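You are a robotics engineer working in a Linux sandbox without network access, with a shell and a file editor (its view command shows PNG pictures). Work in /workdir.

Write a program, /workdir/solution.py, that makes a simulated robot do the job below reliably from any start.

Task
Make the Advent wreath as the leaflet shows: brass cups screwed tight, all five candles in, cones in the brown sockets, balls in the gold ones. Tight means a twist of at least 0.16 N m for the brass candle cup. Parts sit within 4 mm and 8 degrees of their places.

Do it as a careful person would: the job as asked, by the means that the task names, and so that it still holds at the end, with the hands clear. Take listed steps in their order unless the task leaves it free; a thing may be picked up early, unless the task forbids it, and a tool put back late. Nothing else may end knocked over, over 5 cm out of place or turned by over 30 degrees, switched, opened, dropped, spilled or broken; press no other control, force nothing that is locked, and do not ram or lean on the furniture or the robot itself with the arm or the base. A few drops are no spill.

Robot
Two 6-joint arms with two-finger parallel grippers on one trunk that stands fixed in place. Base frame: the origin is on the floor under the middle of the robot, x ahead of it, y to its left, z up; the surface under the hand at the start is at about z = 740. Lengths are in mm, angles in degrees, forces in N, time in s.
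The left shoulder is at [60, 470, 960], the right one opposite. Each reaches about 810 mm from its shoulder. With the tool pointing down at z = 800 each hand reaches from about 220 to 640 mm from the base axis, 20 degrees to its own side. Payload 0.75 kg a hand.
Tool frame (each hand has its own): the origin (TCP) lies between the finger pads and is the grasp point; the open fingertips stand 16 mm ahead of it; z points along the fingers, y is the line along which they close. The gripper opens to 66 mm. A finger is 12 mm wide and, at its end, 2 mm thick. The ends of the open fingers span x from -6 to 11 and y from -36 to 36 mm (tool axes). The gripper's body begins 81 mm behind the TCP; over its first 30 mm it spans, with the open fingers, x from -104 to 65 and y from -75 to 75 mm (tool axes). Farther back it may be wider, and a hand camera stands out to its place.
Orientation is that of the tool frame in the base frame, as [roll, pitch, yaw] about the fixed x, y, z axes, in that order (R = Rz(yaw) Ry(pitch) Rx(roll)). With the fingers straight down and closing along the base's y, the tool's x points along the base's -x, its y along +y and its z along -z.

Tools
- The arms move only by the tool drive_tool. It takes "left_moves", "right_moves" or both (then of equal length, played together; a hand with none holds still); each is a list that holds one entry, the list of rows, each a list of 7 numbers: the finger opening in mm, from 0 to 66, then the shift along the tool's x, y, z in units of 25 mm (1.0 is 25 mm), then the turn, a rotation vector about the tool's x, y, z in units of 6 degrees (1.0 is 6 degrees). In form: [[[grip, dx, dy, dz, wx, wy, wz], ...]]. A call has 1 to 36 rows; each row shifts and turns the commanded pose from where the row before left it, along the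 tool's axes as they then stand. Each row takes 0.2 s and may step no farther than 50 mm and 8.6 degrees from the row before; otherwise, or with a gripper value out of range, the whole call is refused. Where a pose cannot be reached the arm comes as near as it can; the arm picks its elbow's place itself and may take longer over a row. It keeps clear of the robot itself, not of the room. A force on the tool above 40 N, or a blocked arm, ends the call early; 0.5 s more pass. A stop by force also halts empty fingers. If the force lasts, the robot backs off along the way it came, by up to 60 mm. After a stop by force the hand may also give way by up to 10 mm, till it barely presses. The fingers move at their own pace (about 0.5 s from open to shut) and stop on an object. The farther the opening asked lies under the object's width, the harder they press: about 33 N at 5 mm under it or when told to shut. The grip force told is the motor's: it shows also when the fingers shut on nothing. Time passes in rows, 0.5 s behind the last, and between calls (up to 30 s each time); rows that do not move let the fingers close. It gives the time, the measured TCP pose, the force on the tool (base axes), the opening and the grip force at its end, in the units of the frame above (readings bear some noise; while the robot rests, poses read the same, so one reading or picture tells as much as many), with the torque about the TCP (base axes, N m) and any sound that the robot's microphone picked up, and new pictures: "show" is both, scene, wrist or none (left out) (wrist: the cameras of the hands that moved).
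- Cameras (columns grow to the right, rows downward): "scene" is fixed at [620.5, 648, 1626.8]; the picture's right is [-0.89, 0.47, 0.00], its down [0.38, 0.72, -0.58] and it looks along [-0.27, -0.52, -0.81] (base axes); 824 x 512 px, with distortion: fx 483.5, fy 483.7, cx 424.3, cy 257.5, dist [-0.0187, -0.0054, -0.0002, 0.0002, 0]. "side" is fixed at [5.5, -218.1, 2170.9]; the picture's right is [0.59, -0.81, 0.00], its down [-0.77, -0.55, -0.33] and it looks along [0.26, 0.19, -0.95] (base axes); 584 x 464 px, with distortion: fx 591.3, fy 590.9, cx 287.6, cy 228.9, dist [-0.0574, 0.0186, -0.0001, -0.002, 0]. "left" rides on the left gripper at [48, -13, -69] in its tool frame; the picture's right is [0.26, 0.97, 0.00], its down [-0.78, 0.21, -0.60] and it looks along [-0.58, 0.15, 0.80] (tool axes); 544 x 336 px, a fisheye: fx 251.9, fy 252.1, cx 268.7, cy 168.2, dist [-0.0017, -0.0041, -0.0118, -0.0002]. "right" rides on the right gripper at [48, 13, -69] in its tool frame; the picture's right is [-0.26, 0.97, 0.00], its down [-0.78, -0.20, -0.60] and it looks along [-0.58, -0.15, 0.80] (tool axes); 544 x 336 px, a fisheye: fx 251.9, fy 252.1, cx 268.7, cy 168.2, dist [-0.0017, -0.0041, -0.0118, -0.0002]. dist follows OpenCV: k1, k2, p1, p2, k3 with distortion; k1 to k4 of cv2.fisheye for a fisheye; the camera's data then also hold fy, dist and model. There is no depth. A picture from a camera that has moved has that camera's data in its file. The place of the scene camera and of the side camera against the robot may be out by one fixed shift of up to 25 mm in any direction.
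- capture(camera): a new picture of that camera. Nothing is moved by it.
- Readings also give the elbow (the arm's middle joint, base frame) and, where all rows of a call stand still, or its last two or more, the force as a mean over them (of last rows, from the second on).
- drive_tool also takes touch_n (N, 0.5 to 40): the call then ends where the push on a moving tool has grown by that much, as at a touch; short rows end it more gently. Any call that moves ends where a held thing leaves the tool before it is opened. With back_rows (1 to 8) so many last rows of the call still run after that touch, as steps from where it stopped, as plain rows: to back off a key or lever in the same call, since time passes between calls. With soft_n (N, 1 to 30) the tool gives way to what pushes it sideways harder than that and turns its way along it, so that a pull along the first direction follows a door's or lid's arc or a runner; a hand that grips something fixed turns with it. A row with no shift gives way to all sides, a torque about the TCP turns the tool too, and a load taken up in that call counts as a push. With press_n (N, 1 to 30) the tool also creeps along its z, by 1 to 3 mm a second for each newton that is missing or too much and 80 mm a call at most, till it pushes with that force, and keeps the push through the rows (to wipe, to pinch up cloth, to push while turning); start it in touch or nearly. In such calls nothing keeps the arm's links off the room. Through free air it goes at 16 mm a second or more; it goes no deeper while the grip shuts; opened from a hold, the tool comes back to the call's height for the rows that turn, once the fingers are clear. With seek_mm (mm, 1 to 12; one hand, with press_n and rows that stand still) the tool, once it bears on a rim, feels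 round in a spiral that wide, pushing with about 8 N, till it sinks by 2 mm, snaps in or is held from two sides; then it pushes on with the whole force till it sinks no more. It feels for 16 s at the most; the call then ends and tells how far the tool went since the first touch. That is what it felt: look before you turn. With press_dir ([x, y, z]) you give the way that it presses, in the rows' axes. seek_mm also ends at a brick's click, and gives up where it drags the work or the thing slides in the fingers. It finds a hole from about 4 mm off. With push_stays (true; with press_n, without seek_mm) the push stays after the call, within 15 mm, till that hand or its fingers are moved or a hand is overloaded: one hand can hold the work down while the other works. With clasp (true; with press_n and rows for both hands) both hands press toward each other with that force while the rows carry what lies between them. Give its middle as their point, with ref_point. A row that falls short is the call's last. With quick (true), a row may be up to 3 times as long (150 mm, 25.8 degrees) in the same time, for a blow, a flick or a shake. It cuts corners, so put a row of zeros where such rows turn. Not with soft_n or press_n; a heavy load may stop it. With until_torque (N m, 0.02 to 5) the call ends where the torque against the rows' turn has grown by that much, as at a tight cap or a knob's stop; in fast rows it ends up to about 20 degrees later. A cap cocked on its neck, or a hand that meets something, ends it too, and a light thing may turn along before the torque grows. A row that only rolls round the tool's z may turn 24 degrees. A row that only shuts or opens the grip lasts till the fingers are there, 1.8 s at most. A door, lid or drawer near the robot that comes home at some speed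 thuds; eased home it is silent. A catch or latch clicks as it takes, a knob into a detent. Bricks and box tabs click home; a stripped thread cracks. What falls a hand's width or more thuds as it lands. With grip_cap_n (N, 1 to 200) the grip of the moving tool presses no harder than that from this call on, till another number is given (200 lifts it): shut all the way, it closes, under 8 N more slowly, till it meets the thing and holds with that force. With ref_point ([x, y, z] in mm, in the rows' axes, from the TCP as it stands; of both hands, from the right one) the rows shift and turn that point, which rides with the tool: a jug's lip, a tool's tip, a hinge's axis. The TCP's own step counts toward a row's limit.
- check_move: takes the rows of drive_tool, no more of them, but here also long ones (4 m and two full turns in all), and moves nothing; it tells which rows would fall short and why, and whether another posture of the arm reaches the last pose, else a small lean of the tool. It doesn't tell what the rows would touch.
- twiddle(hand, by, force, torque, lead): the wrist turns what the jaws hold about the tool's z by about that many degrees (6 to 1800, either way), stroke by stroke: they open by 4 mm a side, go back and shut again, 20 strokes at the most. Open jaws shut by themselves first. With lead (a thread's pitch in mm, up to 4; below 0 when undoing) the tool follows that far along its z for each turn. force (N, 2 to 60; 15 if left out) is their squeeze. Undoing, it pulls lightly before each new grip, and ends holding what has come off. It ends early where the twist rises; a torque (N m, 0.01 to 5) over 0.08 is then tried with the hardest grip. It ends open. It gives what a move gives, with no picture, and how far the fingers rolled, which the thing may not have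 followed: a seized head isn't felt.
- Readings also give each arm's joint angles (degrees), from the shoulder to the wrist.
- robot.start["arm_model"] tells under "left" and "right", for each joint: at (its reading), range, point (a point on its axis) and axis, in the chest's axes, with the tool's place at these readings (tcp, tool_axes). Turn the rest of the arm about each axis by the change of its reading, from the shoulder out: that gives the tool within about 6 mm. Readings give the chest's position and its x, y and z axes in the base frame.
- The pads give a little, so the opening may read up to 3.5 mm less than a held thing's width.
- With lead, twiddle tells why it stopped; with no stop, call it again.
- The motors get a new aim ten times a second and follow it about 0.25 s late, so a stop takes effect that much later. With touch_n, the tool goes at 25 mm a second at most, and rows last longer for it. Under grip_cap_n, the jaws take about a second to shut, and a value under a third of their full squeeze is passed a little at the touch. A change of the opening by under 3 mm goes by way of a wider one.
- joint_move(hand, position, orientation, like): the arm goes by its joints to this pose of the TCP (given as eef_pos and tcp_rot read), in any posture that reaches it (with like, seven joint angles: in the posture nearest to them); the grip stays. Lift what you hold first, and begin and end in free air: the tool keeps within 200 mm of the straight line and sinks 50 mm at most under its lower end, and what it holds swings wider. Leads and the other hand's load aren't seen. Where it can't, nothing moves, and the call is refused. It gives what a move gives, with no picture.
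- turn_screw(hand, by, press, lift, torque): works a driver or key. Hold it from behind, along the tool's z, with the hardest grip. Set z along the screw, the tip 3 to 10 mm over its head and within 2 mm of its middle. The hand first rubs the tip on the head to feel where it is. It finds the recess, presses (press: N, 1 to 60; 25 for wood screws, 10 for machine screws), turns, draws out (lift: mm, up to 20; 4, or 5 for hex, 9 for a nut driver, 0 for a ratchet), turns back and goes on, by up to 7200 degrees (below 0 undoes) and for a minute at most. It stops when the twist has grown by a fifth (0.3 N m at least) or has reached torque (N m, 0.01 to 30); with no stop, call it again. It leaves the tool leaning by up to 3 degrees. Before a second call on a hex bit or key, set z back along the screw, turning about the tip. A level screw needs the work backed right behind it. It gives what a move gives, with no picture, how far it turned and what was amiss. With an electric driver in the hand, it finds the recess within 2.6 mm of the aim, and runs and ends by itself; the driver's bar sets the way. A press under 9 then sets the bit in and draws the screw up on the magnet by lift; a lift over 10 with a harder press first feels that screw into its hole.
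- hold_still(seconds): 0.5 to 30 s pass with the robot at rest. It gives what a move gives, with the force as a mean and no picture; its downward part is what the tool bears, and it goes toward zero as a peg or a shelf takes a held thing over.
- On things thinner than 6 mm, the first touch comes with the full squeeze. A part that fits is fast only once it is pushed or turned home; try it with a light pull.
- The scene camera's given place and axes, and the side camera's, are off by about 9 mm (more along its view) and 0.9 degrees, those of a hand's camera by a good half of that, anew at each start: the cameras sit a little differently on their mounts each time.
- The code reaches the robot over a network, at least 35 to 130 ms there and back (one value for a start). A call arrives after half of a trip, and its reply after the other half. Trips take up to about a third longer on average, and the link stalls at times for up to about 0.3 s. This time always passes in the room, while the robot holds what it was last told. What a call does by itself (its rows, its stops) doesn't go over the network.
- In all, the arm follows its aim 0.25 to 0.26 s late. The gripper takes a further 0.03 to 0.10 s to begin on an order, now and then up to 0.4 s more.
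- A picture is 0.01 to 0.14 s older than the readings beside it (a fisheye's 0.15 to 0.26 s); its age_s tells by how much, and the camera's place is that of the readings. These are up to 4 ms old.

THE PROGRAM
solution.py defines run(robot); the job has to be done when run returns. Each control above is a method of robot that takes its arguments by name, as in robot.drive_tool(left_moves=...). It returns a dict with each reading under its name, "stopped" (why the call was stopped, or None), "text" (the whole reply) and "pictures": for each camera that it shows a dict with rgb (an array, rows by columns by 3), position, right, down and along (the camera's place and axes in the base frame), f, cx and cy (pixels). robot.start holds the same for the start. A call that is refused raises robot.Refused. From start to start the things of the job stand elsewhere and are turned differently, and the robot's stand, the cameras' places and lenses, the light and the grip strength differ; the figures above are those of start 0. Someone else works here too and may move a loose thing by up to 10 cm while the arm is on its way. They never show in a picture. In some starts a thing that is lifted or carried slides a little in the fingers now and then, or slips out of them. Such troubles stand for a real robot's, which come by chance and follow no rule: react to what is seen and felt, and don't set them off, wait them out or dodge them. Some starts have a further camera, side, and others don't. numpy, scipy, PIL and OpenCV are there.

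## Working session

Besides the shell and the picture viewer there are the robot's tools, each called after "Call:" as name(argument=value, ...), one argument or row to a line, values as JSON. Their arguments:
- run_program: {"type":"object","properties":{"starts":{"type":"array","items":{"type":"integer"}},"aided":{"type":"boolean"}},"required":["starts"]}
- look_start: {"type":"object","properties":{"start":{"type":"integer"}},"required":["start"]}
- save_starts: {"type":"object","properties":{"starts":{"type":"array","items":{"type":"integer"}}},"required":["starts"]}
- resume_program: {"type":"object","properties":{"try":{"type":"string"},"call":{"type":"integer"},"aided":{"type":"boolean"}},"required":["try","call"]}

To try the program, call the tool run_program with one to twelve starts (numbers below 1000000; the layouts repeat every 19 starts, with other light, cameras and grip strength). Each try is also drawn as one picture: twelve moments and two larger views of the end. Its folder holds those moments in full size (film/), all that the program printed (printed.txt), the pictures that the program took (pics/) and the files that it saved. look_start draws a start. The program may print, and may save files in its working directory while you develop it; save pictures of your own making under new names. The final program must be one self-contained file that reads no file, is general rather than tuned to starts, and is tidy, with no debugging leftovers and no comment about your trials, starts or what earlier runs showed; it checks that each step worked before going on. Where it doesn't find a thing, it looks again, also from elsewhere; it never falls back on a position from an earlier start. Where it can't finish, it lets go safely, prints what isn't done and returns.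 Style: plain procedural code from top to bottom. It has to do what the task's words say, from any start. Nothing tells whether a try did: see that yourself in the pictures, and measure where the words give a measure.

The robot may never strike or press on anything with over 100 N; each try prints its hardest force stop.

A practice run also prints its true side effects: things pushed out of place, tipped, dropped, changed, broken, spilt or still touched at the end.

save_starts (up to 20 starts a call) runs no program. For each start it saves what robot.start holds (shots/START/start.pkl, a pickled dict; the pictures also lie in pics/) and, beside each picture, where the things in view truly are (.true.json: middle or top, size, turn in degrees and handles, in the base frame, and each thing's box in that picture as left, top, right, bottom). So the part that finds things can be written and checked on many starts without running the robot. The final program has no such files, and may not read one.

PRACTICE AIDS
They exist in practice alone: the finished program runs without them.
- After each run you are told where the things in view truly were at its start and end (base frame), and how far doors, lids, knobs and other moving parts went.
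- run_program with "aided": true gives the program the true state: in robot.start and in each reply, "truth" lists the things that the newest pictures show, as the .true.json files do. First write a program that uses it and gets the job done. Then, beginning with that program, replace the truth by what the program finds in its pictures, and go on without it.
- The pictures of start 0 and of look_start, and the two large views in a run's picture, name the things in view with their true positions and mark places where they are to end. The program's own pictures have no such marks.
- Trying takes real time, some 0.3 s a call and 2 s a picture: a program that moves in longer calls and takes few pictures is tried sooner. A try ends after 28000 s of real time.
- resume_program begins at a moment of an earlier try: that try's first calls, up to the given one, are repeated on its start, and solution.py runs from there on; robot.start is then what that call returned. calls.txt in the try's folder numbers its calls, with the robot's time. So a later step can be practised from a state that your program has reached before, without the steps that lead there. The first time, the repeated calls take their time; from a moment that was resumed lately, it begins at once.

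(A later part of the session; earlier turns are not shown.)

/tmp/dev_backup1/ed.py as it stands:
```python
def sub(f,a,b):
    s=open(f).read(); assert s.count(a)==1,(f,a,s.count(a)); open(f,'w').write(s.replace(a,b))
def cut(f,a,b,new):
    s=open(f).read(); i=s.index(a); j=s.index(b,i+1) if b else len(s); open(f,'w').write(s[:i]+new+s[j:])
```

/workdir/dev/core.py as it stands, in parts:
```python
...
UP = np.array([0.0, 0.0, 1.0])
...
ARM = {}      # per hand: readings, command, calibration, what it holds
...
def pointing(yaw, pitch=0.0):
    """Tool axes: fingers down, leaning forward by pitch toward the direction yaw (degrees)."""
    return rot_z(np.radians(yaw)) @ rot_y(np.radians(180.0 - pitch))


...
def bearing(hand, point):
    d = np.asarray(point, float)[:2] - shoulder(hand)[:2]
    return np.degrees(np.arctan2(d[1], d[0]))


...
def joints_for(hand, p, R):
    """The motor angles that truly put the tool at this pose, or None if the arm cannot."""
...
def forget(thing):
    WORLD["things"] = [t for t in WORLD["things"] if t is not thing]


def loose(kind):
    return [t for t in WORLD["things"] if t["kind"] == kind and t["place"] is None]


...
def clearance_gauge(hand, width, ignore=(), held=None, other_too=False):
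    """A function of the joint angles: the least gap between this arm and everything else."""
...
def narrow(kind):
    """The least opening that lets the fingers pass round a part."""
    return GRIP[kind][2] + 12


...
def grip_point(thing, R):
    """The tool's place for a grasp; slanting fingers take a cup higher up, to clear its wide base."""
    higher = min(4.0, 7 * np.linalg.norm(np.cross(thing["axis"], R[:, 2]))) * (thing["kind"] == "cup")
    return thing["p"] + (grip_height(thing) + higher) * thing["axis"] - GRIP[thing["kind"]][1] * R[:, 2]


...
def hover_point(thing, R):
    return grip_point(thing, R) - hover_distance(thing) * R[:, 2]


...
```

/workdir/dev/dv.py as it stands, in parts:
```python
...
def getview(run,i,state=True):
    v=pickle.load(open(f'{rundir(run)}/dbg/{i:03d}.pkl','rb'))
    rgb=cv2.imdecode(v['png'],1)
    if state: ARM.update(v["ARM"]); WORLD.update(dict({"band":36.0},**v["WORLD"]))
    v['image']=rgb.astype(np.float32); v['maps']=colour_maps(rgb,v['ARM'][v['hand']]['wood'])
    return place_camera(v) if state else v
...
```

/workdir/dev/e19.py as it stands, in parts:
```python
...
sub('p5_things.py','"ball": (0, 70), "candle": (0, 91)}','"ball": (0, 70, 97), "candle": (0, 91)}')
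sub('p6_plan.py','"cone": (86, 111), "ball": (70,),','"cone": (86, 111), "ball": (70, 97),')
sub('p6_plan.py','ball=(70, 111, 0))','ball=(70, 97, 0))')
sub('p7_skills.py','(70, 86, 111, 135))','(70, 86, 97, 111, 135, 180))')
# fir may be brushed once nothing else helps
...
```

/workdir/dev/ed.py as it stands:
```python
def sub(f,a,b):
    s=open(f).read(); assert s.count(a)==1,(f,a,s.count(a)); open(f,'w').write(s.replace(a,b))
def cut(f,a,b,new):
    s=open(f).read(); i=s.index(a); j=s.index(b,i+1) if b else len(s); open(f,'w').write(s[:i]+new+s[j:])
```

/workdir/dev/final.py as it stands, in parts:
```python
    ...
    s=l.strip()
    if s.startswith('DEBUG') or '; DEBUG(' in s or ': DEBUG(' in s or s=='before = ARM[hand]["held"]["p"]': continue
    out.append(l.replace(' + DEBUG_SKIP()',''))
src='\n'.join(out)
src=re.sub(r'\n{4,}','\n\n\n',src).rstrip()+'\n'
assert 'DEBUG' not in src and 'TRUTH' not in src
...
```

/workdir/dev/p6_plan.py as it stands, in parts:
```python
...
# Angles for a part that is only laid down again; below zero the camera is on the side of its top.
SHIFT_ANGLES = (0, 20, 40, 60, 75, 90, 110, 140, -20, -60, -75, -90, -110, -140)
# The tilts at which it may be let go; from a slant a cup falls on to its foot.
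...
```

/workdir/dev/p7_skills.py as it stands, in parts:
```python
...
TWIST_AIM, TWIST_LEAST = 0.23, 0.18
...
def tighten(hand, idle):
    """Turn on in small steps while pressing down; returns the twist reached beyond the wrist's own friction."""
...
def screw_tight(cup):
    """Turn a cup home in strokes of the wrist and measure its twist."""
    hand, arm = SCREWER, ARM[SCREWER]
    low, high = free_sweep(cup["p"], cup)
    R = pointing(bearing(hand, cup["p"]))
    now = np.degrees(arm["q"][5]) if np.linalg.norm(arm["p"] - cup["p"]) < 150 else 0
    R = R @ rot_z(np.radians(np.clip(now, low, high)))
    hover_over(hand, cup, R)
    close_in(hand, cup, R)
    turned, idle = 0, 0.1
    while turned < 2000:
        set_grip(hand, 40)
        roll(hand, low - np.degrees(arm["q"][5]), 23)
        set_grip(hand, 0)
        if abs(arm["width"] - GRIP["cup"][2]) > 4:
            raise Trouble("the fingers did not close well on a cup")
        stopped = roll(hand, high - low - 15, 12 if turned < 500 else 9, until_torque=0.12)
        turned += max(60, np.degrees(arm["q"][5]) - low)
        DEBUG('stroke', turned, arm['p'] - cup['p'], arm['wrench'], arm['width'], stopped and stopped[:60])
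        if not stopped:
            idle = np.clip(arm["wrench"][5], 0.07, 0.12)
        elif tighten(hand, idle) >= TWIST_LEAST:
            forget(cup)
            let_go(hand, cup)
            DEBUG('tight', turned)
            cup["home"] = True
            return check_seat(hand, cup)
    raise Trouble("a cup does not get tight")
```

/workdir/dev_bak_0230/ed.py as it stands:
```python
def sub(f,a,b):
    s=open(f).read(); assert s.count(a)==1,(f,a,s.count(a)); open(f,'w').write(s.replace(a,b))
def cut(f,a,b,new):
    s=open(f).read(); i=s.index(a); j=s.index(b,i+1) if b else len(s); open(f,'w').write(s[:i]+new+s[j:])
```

```bash
cd /workdir/dev && grep -n 'surveyed' ../runs/026_start186/debug.txt | head -3; cat > g7.py <<'E'
from dv import *
import core
core.DEBUG=lambda *a:None
v=getview('026_start186',80)
th=loose('cup')[0]; print(th['p'], np.degrees(ARM['right']['offset']))
hand='right'
cl=clearance_gauge(hand,narrow('cup'),(th,))
for angle in (40,45,50,55,60):
  for turn in (-30,-15,0,15,30):
    R=pointing(bearing(hand,th['p'])+turn,angle)
    p,h=grip_point(th,R),hover_point(th,R)
    qs=[joints_for(hand,x,R) for x in (p,h,p+50*UP)]
    print(angle,turn,[None if q is None else (np.degrees(q[2:5]).round().tolist(),round(float(cl(q)),1)) for q in qs])
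E
python3 g7.py; ./lg2 026_start183 100 520 'pick |set down|gripped|held cup|locate cup' 150 | tail -22
```

```text
108:c103 t139 #32 surveyed
350:c387 t600 #80 surveyed
418:c433 t672 #94 surveyed
[ 789.61 -421.52  740.2 ] [-0.56 -0.39  0.3   0.71  1.74  3.71]
40 -30 [None, None, None]
40 -15 [None, ([45.0, -22.0, 34.0], 4.4), None]
40 0 [None, ([49.0, -1.0, 29.0], 25.5), None]
40 15 [None, ([45.0, 20.0, 34.0], 46.9), None]
40 30 [None, None, None]
45 -30 [None, ([40.0, -41.0, 42.0], -14.8), None]
45 -15 [None, ([54.0, -32.0, 25.0], 2.1), ([37.0, -23.0, 35.0], 10.4)]
45 0 [None, ([58.0, -1.0, 18.0], 25.2), ([42.0, -1.0, 28.0], 26.3)]
45 15 [None, ([54.0, 31.0, 25.0], 44.4), ([37.0, 22.0, 35.0], 42.7)]
45 30 [None, ([40.0, 39.0, 42.0], 42.9), None]
50 -30 [None, ([47.0, -53.0, 37.0], -18.7), None]
50 -15 [None, ([60.0, -50.0, 19.0], -0.1), ([45.0, -33.0, 26.0], 9.0)]
50 0 [([48.0, -1.0, 14.0], 13.0), ([64.0, -1.0, 8.0], 25.0), ([49.0, -1.0, 18.0], 26.1)]
50 15 [None, ([60.0, 48.0, 19.0], 28.7), ([45.0, 32.0, 26.0], 44.2)]
50 30 [None, ([47.0, 51.0, 37.0], 39.7), None]
55 -30 [None, ([52.0, -66.0, 34.0], -22.1), None]
55 -15 [None, ([65.0, -76.0, 16.0], -1.9), ([51.0, -50.0, 19.0], 7.7)]
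55 0 [([53.0, -1.0, 5.0], 6.3), ([69.0, -1.0, -1.0], 12.7), ([55.0, -1.0, 9.0], 26.0)]
55 15 [None, ([65.0, 75.0, 16.0], 12.9), ([51.0, 48.0, 19.0], 39.5)]
55 30 [None, ([52.0, 64.0, 34.0], 35.3), None]
60 -30 [None, ([56.0, -79.0, 34.0], -25.0), None]
60 -15 [None, ([69.0, -104.0, 17.0], -3.6), ([56.0, -74.0, 16.0], 6.7)]
60 0 [None, None, ([59.0, -1.0, 0.0], 25.8)]
60 15 [None, ([69.0, 103.0, 17.0], -2.1), ([56.0, 72.0, 16.0], 29.3)]
60 30 [None, ([56.0, 78.0, 34.0], 30.6), None]
c276 #60 right locate cup [n69 s0.65 p[520.7 -151.1 764.4]] [519.92 -151.55 762. ] [0.02 0. 1. ]
c279 #61 right locate cup [n127 s0.88 p[519.8 -151.5 767.2]] [520.75 -151.11 764.42] [-0. 0.01 1. ]
c350 pick right cup [752.14 -335.97 740.13] [0. 0. 1.] None 40
c353 #69 right locate cup [n119 s0.92 p[756. -333.5 742.7]] [752.14 -335.97 740.13] [-0. -0. 1.]
c357 #70 right locate cup [n145 s0.82 p[755.5 -333.5 743.2]] [756.02 -333.53 742.75] [-0. -0. 1.]
c360 gripped 27.50 28.30
c361 set down [420. -280. 740.] [0. 0. 1.]
c364 #71 right held cup [n102 s0.80 p[418.7 -283. 771.5]] [102, 101] [20.09 -0. 31.38] [20.35 0.23 30.66] [-0.64 0. -0.77] 27.50
c370 pick right cup [420. -280. 740.] [0. 0. 1.] None 0
c373 #72 right locate cup [n102 s0.96 p[420.3 -278.6 742.1]] [420. -280. 740.] [-0. -0. 1.]
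c376 #73 right locate cup [n141 s0.96 p[420.4 -279.1 742.2]] [420.32 -278.58 742.11] [-0.01 0. 1. ]
c378 gripped 27.60 28.20
c381 #74 right held cup [n85 s0.90 p[421.4 -277.8 787.4]] [85, 83] [0.76 0. 34.39] [0.22 0.41 34.33] [0.01 -0. -1. ] 27.60
c384 #75 right held cup [n71 s0.76 p[531. -123.7 805.3]] [71, 82, 79] [0.22 0.41 34.33] [0.22 0.41 34.33] [0.01 -0. -1. ] 27.60
c388 #76 right held cup [n78 s0.83 p[515.5 -145.3 778.3]] [78, 81, 81] [0.22 0.41 34.33] [0.22 0.41 34.33] [0.01 -0. -1. ] 27.60
c397 #77 right held cup [n76 s0.82 p[516.2 -144.1 767.6]] [76, 78, 77] [0.22 0.41 34.33] [0.22 0.41 34.33] [0.01 -0. -1. ] 27.50
c405 #79 right locate cup [n101 s0.90 p[516.4 -144.1 766. ]] [516.42 -143.87 762. ] [0.02 0.01 1. ]
c409 #80 right locate cup [n122 s0.90 p[516.6 -143.8 767.9]] [516.41 -144.1 766. ] [0. -0.01 1. ]
c476 pick right pillar [299.77 -491.54 739.26] [0. 0. 1.] None 0
c484 gripped 48.80 27.50
c506 pick left cone [594.88 352.9 739.87] [0. 0. 1.] None 20
c515 gripped 31.00 27.90
```

```bash
cd /workdir/dev && python3 - <<'E'
from ed import *
sub('p6_plan.py','SHIFT_ANGLES = (0, 20, 40, 60, 75,','SHIFT_ANGLES = (0, 20, 40, 46, 60, 75,')
E
cat > sum.py <<'E'
import re,glob,sys
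import numpy as np
from collections import Counter
for f in sorted(glob.glob('../runs/%s_start*/debug.txt'%sys.argv[1])):
    L=open(f).read().split('\n'); run=f.split('/')[2]
    tries=Counter(); places=Counter(); tight=[]; tw=[]; lean=[]
    for l in L:
        m=re.search(r' try (\w+)',l)
        if m: tries[m.group(1)]+=1
        m=re.search(r' place \w+ (\w+) ',l)
        if m: places[m.group(1)]+=1
        m=re.search(r'tight way ([-\d.]+)',l)
        if m: tight.append(float(m.group(1)))
        m=re.search(r'twists \[(.*?)\]',l)
        if m: tw.append(round(np.mean(np.array(m.group(1).split(),float)[-3:]),2))
    S=[float(l.split()[-1]) for l in L if 'seated? candle' in l and 'True' in l]
    print(run,' '.join('%s %d/%d'%(k,places[k],tries[k]) for k in places),'| surveys',sum('surveyed' in l for l in L),'set',sum('set down' in l for l in L),'tight',len(tight),min(tight or [0]),'tw',[float(t) for t in tw],'lean',max(S or [0]))
E
python3 sum.py 026; python3 hs.py 026 | awk '{s=substr($7,2)+0; if (s<0.62 || $9>3.3) print}'
```

```text
026_start171 cup 4/4 pillar 1/1 cone 4/4 ball 5/5 candle 5/5 | surveys 3 set 0 tight 2 -3.54 tw [0.24, 0.29, 0.18, 0.24, 0.24] lean 0.65
026_start173 cup 4/4 pillar 1/1 cone 6/6 ball 5/5 candle 5/5 | surveys 2 set 0 tight 0 0 tw [0.2, 0.24, 0.24, 0.19] lean 0.76
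026_start174 cup 4/5 pillar 1/1 cone 6/6 ball 4/4 candle 5/6 | surveys 2 set 0 tight 0 0 tw [0.24, 0.23, 0.24, 0.22] lean 0.31
026_start176 cup 4/4 pillar 1/1 cone 7/7 ball 5/5 candle 4/4 | surveys 5 set 0 tight 0 0 tw [0.26, 0.25, 0.24, 0.25] lean 0.76
026_start178 cup 4/4 pillar 1/1 cone 5/5 ball 4/4 candle 5/5 | surveys 2 set 0 tight 0 0 tw [0.24, 0.22, 0.24, 0.24] lean 0.39
026_start180 cup 4/7 pillar 1/1 cone 5/5 ball 4/5 candle 6/6 | surveys 3 set 0 tight 0 0 tw [0.05, 0.03, -0.0, 0.23, 0.24, 0.15, 0.25, 0.24] lean 0.9
026_start183 cup 4/4 pillar 1/1 cone 6/6 ball 4/4 candle 5/5 | surveys 2 set 2 tight 0 0 tw [0.25, 0.25, 0.24, 0.24] lean 0.84
026_start184 cup 4/5 pillar 1/1 cone 5/5 ball 4/4 candle 5/5 | surveys 4 set 0 tight 2 -5.01 tw [0.16, 0.23, 0.24, 0.24, 0.02, 0.24] lean 0.24
026_start186 cup 3/3 pillar 1/1 cone 4/5 ball 5/6 candle 3/3 | surveys 9 set 0 tight 2 -5.21 tw [0.24, 0.24, 0.25] lean 0.3
026_start187 cup 4/4 pillar 1/1 cone 5/5 ball 4/4 candle 5/5 | surveys 3 set 0 tight 0 0 tw [0.25, 0.24, 0.24, 0.28] lean 0.43
026_start189 cup 4/4 pillar 1/1 cone 5/5 ball 5/5 candle 5/5 | surveys 2 set 1 tight 2 -8.16 tw [0.23, 0.24, 0.25, 0.23] lean 0.87
026_start202 cup 4/5 pillar 1/1 cone 6/7 ball 4/4 candle 5/5 | surveys 2 set 1 tight 0 0 tw [0.24, 0.32, 0.25, 0.25] lean 0.67
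start186 c934 #214 ball ok  n70 s0.73 off 4.6 z -0.4 tilt 23 held 4 miss 2.1 z -19.7 None
start202 c623 #114 cone ok  n89 s0.88 off 3.7 z 0.0 tilt 20 held 1 miss 1.3 z -17.9 0.84
start186 c807 #189 cone ok  n98 s0.88 off 4.5 z 0.9 tilt 2 held 3 miss 1.3 z -17.5 None
start202 c601 #110 cone ok  n87 s0.88 off 5.3 z -1.2 tilt 17 held 2 miss 2.9 z -18.5 None
```

```bash
cd /workdir/dev && for r in 026_start173 026_start171 026_start180; do echo $r; grep -E 'twists|gripped' ../runs/$r/debug.txt | head -13 | cut -c1-170; done; ./lg2 026_start173 100 180 'stroke|twists|tight' 200
```

```text
026_start173
c111 t174     gripped 27.80 32.70
c167 t265     twists [0.14 0.16 0.18 0.19 0.22 0.12 0.24 0.25] 0.12 [-0.5  -1.2  -3.7   0.05 -0.11  0.37]
c181 t282     gripped 27.30 33.10
c230 t372     twists [0.13 0.23 0.23 0.27] 0.09 [-3.6  -2.3   0.1   0.12 -0.01  0.36]
c243 t387     gripped 27.70 32.60
c303 t487     twists [0.16 0.17 0.21 0.25 0.27] 0.07 [-0.1  -0.3  -1.1  -0.01  0.09  0.34]
c358 t550     gripped 27.60 33.10
c417 t645     twists [0.19 0.18 0.12 0.04 0.08 0.16 0.16 0.26] 0.08 [ 4.6   1.6  -0.3  -0.03  0.06  0.34]
c478 t718     gripped 49.00 33.30
c509 t762     gripped 30.30 33.40
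c549 t812     gripped 30.80 32.80
c584 t857     gripped 30.50 33.00
c626 t908     gripped 30.80 33.00
026_start171
c111 t171     gripped 27.60 33.10
c161 t265     twists [0.2  0.21 0.3 ] 0.10 [-2.8  -2.2  -2.4  -0.1  -0.08  0.4 ]
c175 t284     gripped 27.90 33.00
c229 t378     twists [0.28 0.28 0.31] 0.08 [-0.6  -2.6  -3.9  -0.15  0.01  0.39]
c287 t450     gripped 27.40 32.70
c346 t547     twists [0.13 0.09 0.04 0.15 0.12 0.15 0.2  0.18] 0.12 [ 0.1  -0.3  -3.2   0.08 -0.05  0.3 ]
c359 t560     twists [0.14 0.12 0.2  0.18 0.22 0.21 0.25 0.26] 0.12 [ 1.9   4.   -4.3  -0.16 -0.08  0.38]
c424 t676     gripped 28.10 32.90
c475 t772     twists [0.18 0.24 0.2  0.28] 0.12 [-1.9  -3.1  -3.1  -0.02  0.16  0.4 ]
c534 t844     gripped 49.00 32.70
c567 t887     gripped 30.60 33.00
c609 t931     gripped 30.80 32.90
c645 t973     gripped 30.80 33.00
026_start180
c112 t166     gripped 27.40 22.40
c164 t254     twists [ 0.14  0.18  0.19  0.18  0.15 -0.05  0.11  0.08] 0.11 [-1.9  -2.1   0.   -0.15  0.04  0.19]
c177 t266     twists [ 0.17  0.13  0.07  0.07  0.04  0.04 -0.02  0.07] 0.11 [-0.2  -0.1   0.4  -0.04  0.03  0.18]
c190 t277     twists [ 0.13  0.13  0.12  0.1   0.02  0.07  0.02 -0.1 ] 0.11 [-1.2  -1.2  -0.6  -0.06  0.05  0.01]
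c200 t285     twists [ 0.05 -0.12  0.23  0.26  0.21] 0.11 [-1.5  -2.7  -2.   -0.03 -0.08  0.32]
c215 t306     gripped 27.70 21.90
c288 t404     twists [0.22 0.18 0.23 0.25 0.2  0.28] 0.10 [-0.4  -0.9  -3.9  -0.07 -0.1   0.38]
c351 t476     gripped 27.20 21.70
c424 t583     twists [0.11 0.17 0.22 0.26 0.18 0.18 0.   0.26] 0.08 [-1.3  -3.   -4.   -0.14 -0.03  0.34]
c433 t592     twists [0.2  0.2  0.26 0.3 ] 0.08 [-0.1  -1.5  -4.1   0.06  0.01  0.38]
c447 t608     gripped 27.50 22.10
c505 t703     gripped 28.10 22.40
c569 t804     twists [0.16 0.18 0.22 0.23 0.26] 0.10 [-3.8  -4.7  -4.5  -0.06 -0.11  0.36]
c146 stroke 304.64 [-0.34 0.44 33.09] [1.3 2.5 3.8 0.03 -0.09 0.08] 27.30 None
c150 stroke 609.06 [-0.86 -1.29 30.18] [-3.6 -3.8 0.3 0.13 -0.12 0.07] 27.30 None
c154 stroke 914.00 [-1.43 0.33 30.32] [-1.1 -2.1 0.3 0.15 -0.15 0.12] 27.00 None
c158 stroke 1081.64 [-2.16 -0.67 29.78] [-1.1 -1.2 -0.2 -0.01 -0.09 -0.25] 27.20 stopped in row 20 (right hand): the torque grew by the amoun
c167 twists [0.14 0.16 0.18 0.19 0.22 0.12 0.24 0.25] 0.12 [-0.5 -1.2 -3.7 0.05 -0.11 0.37]
c170 tight 1081.64
```

```bash
cd /workdir/dev && python3 - <<'E'
from ed import *
f='p7_skills.py'
sub(f,'''    turned, idle = 0, 0.1
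''','''    turned, idle, enough = 0, 0.1, TWIST_AIM
''')
sub(f,'''        elif tighten(hand, idle) >= TWIST_LEAST:
            forget(cup)''','''            continue
        enough = max(TWIST_LEAST, enough - 0.015)
        if tighten(hand, idle) >= enough:
            forget(cup)''')
E
tail -32 p7_skills.py; python3 final.py
```

```text
def screw_tight(cup):
    """Turn a cup home in strokes of the wrist and measure its twist."""
    hand, arm = SCREWER, ARM[SCREWER]
    low, high = free_sweep(cup["p"], cup)
    R = pointing(bearing(hand, cup["p"]))
    now = np.degrees(arm["q"][5]) if np.linalg.norm(arm["p"] - cup["p"]) < 150 else 0
    R = R @ rot_z(np.radians(np.clip(now, low, high)))
    hover_over(hand, cup, R)
    close_in(hand, cup, R)
    turned, idle, enough = 0, 0.1, TWIST_AIM
    while turned < 2000:
        set_grip(hand, 40)
        roll(hand, low - np.degrees(arm["q"][5]), 23)
        set_grip(hand, 0)
        if abs(arm["width"] - GRIP["cup"][2]) > 4:
            raise Trouble("the fingers did not close well on a cup")
        stopped = roll(hand, high - low - 15, 12 if turned < 500 else 9, until_torque=0.12)
        turned += max(60, np.degrees(arm["q"][5]) - low)
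        DEBUG('stroke', turned, arm['p'] - cup['p'], arm['wrench'], arm['width'], stopped and stopped[:60])
        if not stopped:
            idle = np.clip(arm["wrench"][5], 0.07, 0.12)
            continue
        enough = max(TWIST_LEAST, enough - 0.015)
        if tighten(hand, idle) >= enough:
            forget(cup)
            let_go(hand, cup)
            DEBUG('tight', turned)
            cup["home"] = True
            return check_seat(hand, cup)
    raise Trouble("a cup does not get tight")
unused globals []
2122 lines; longest 127
```

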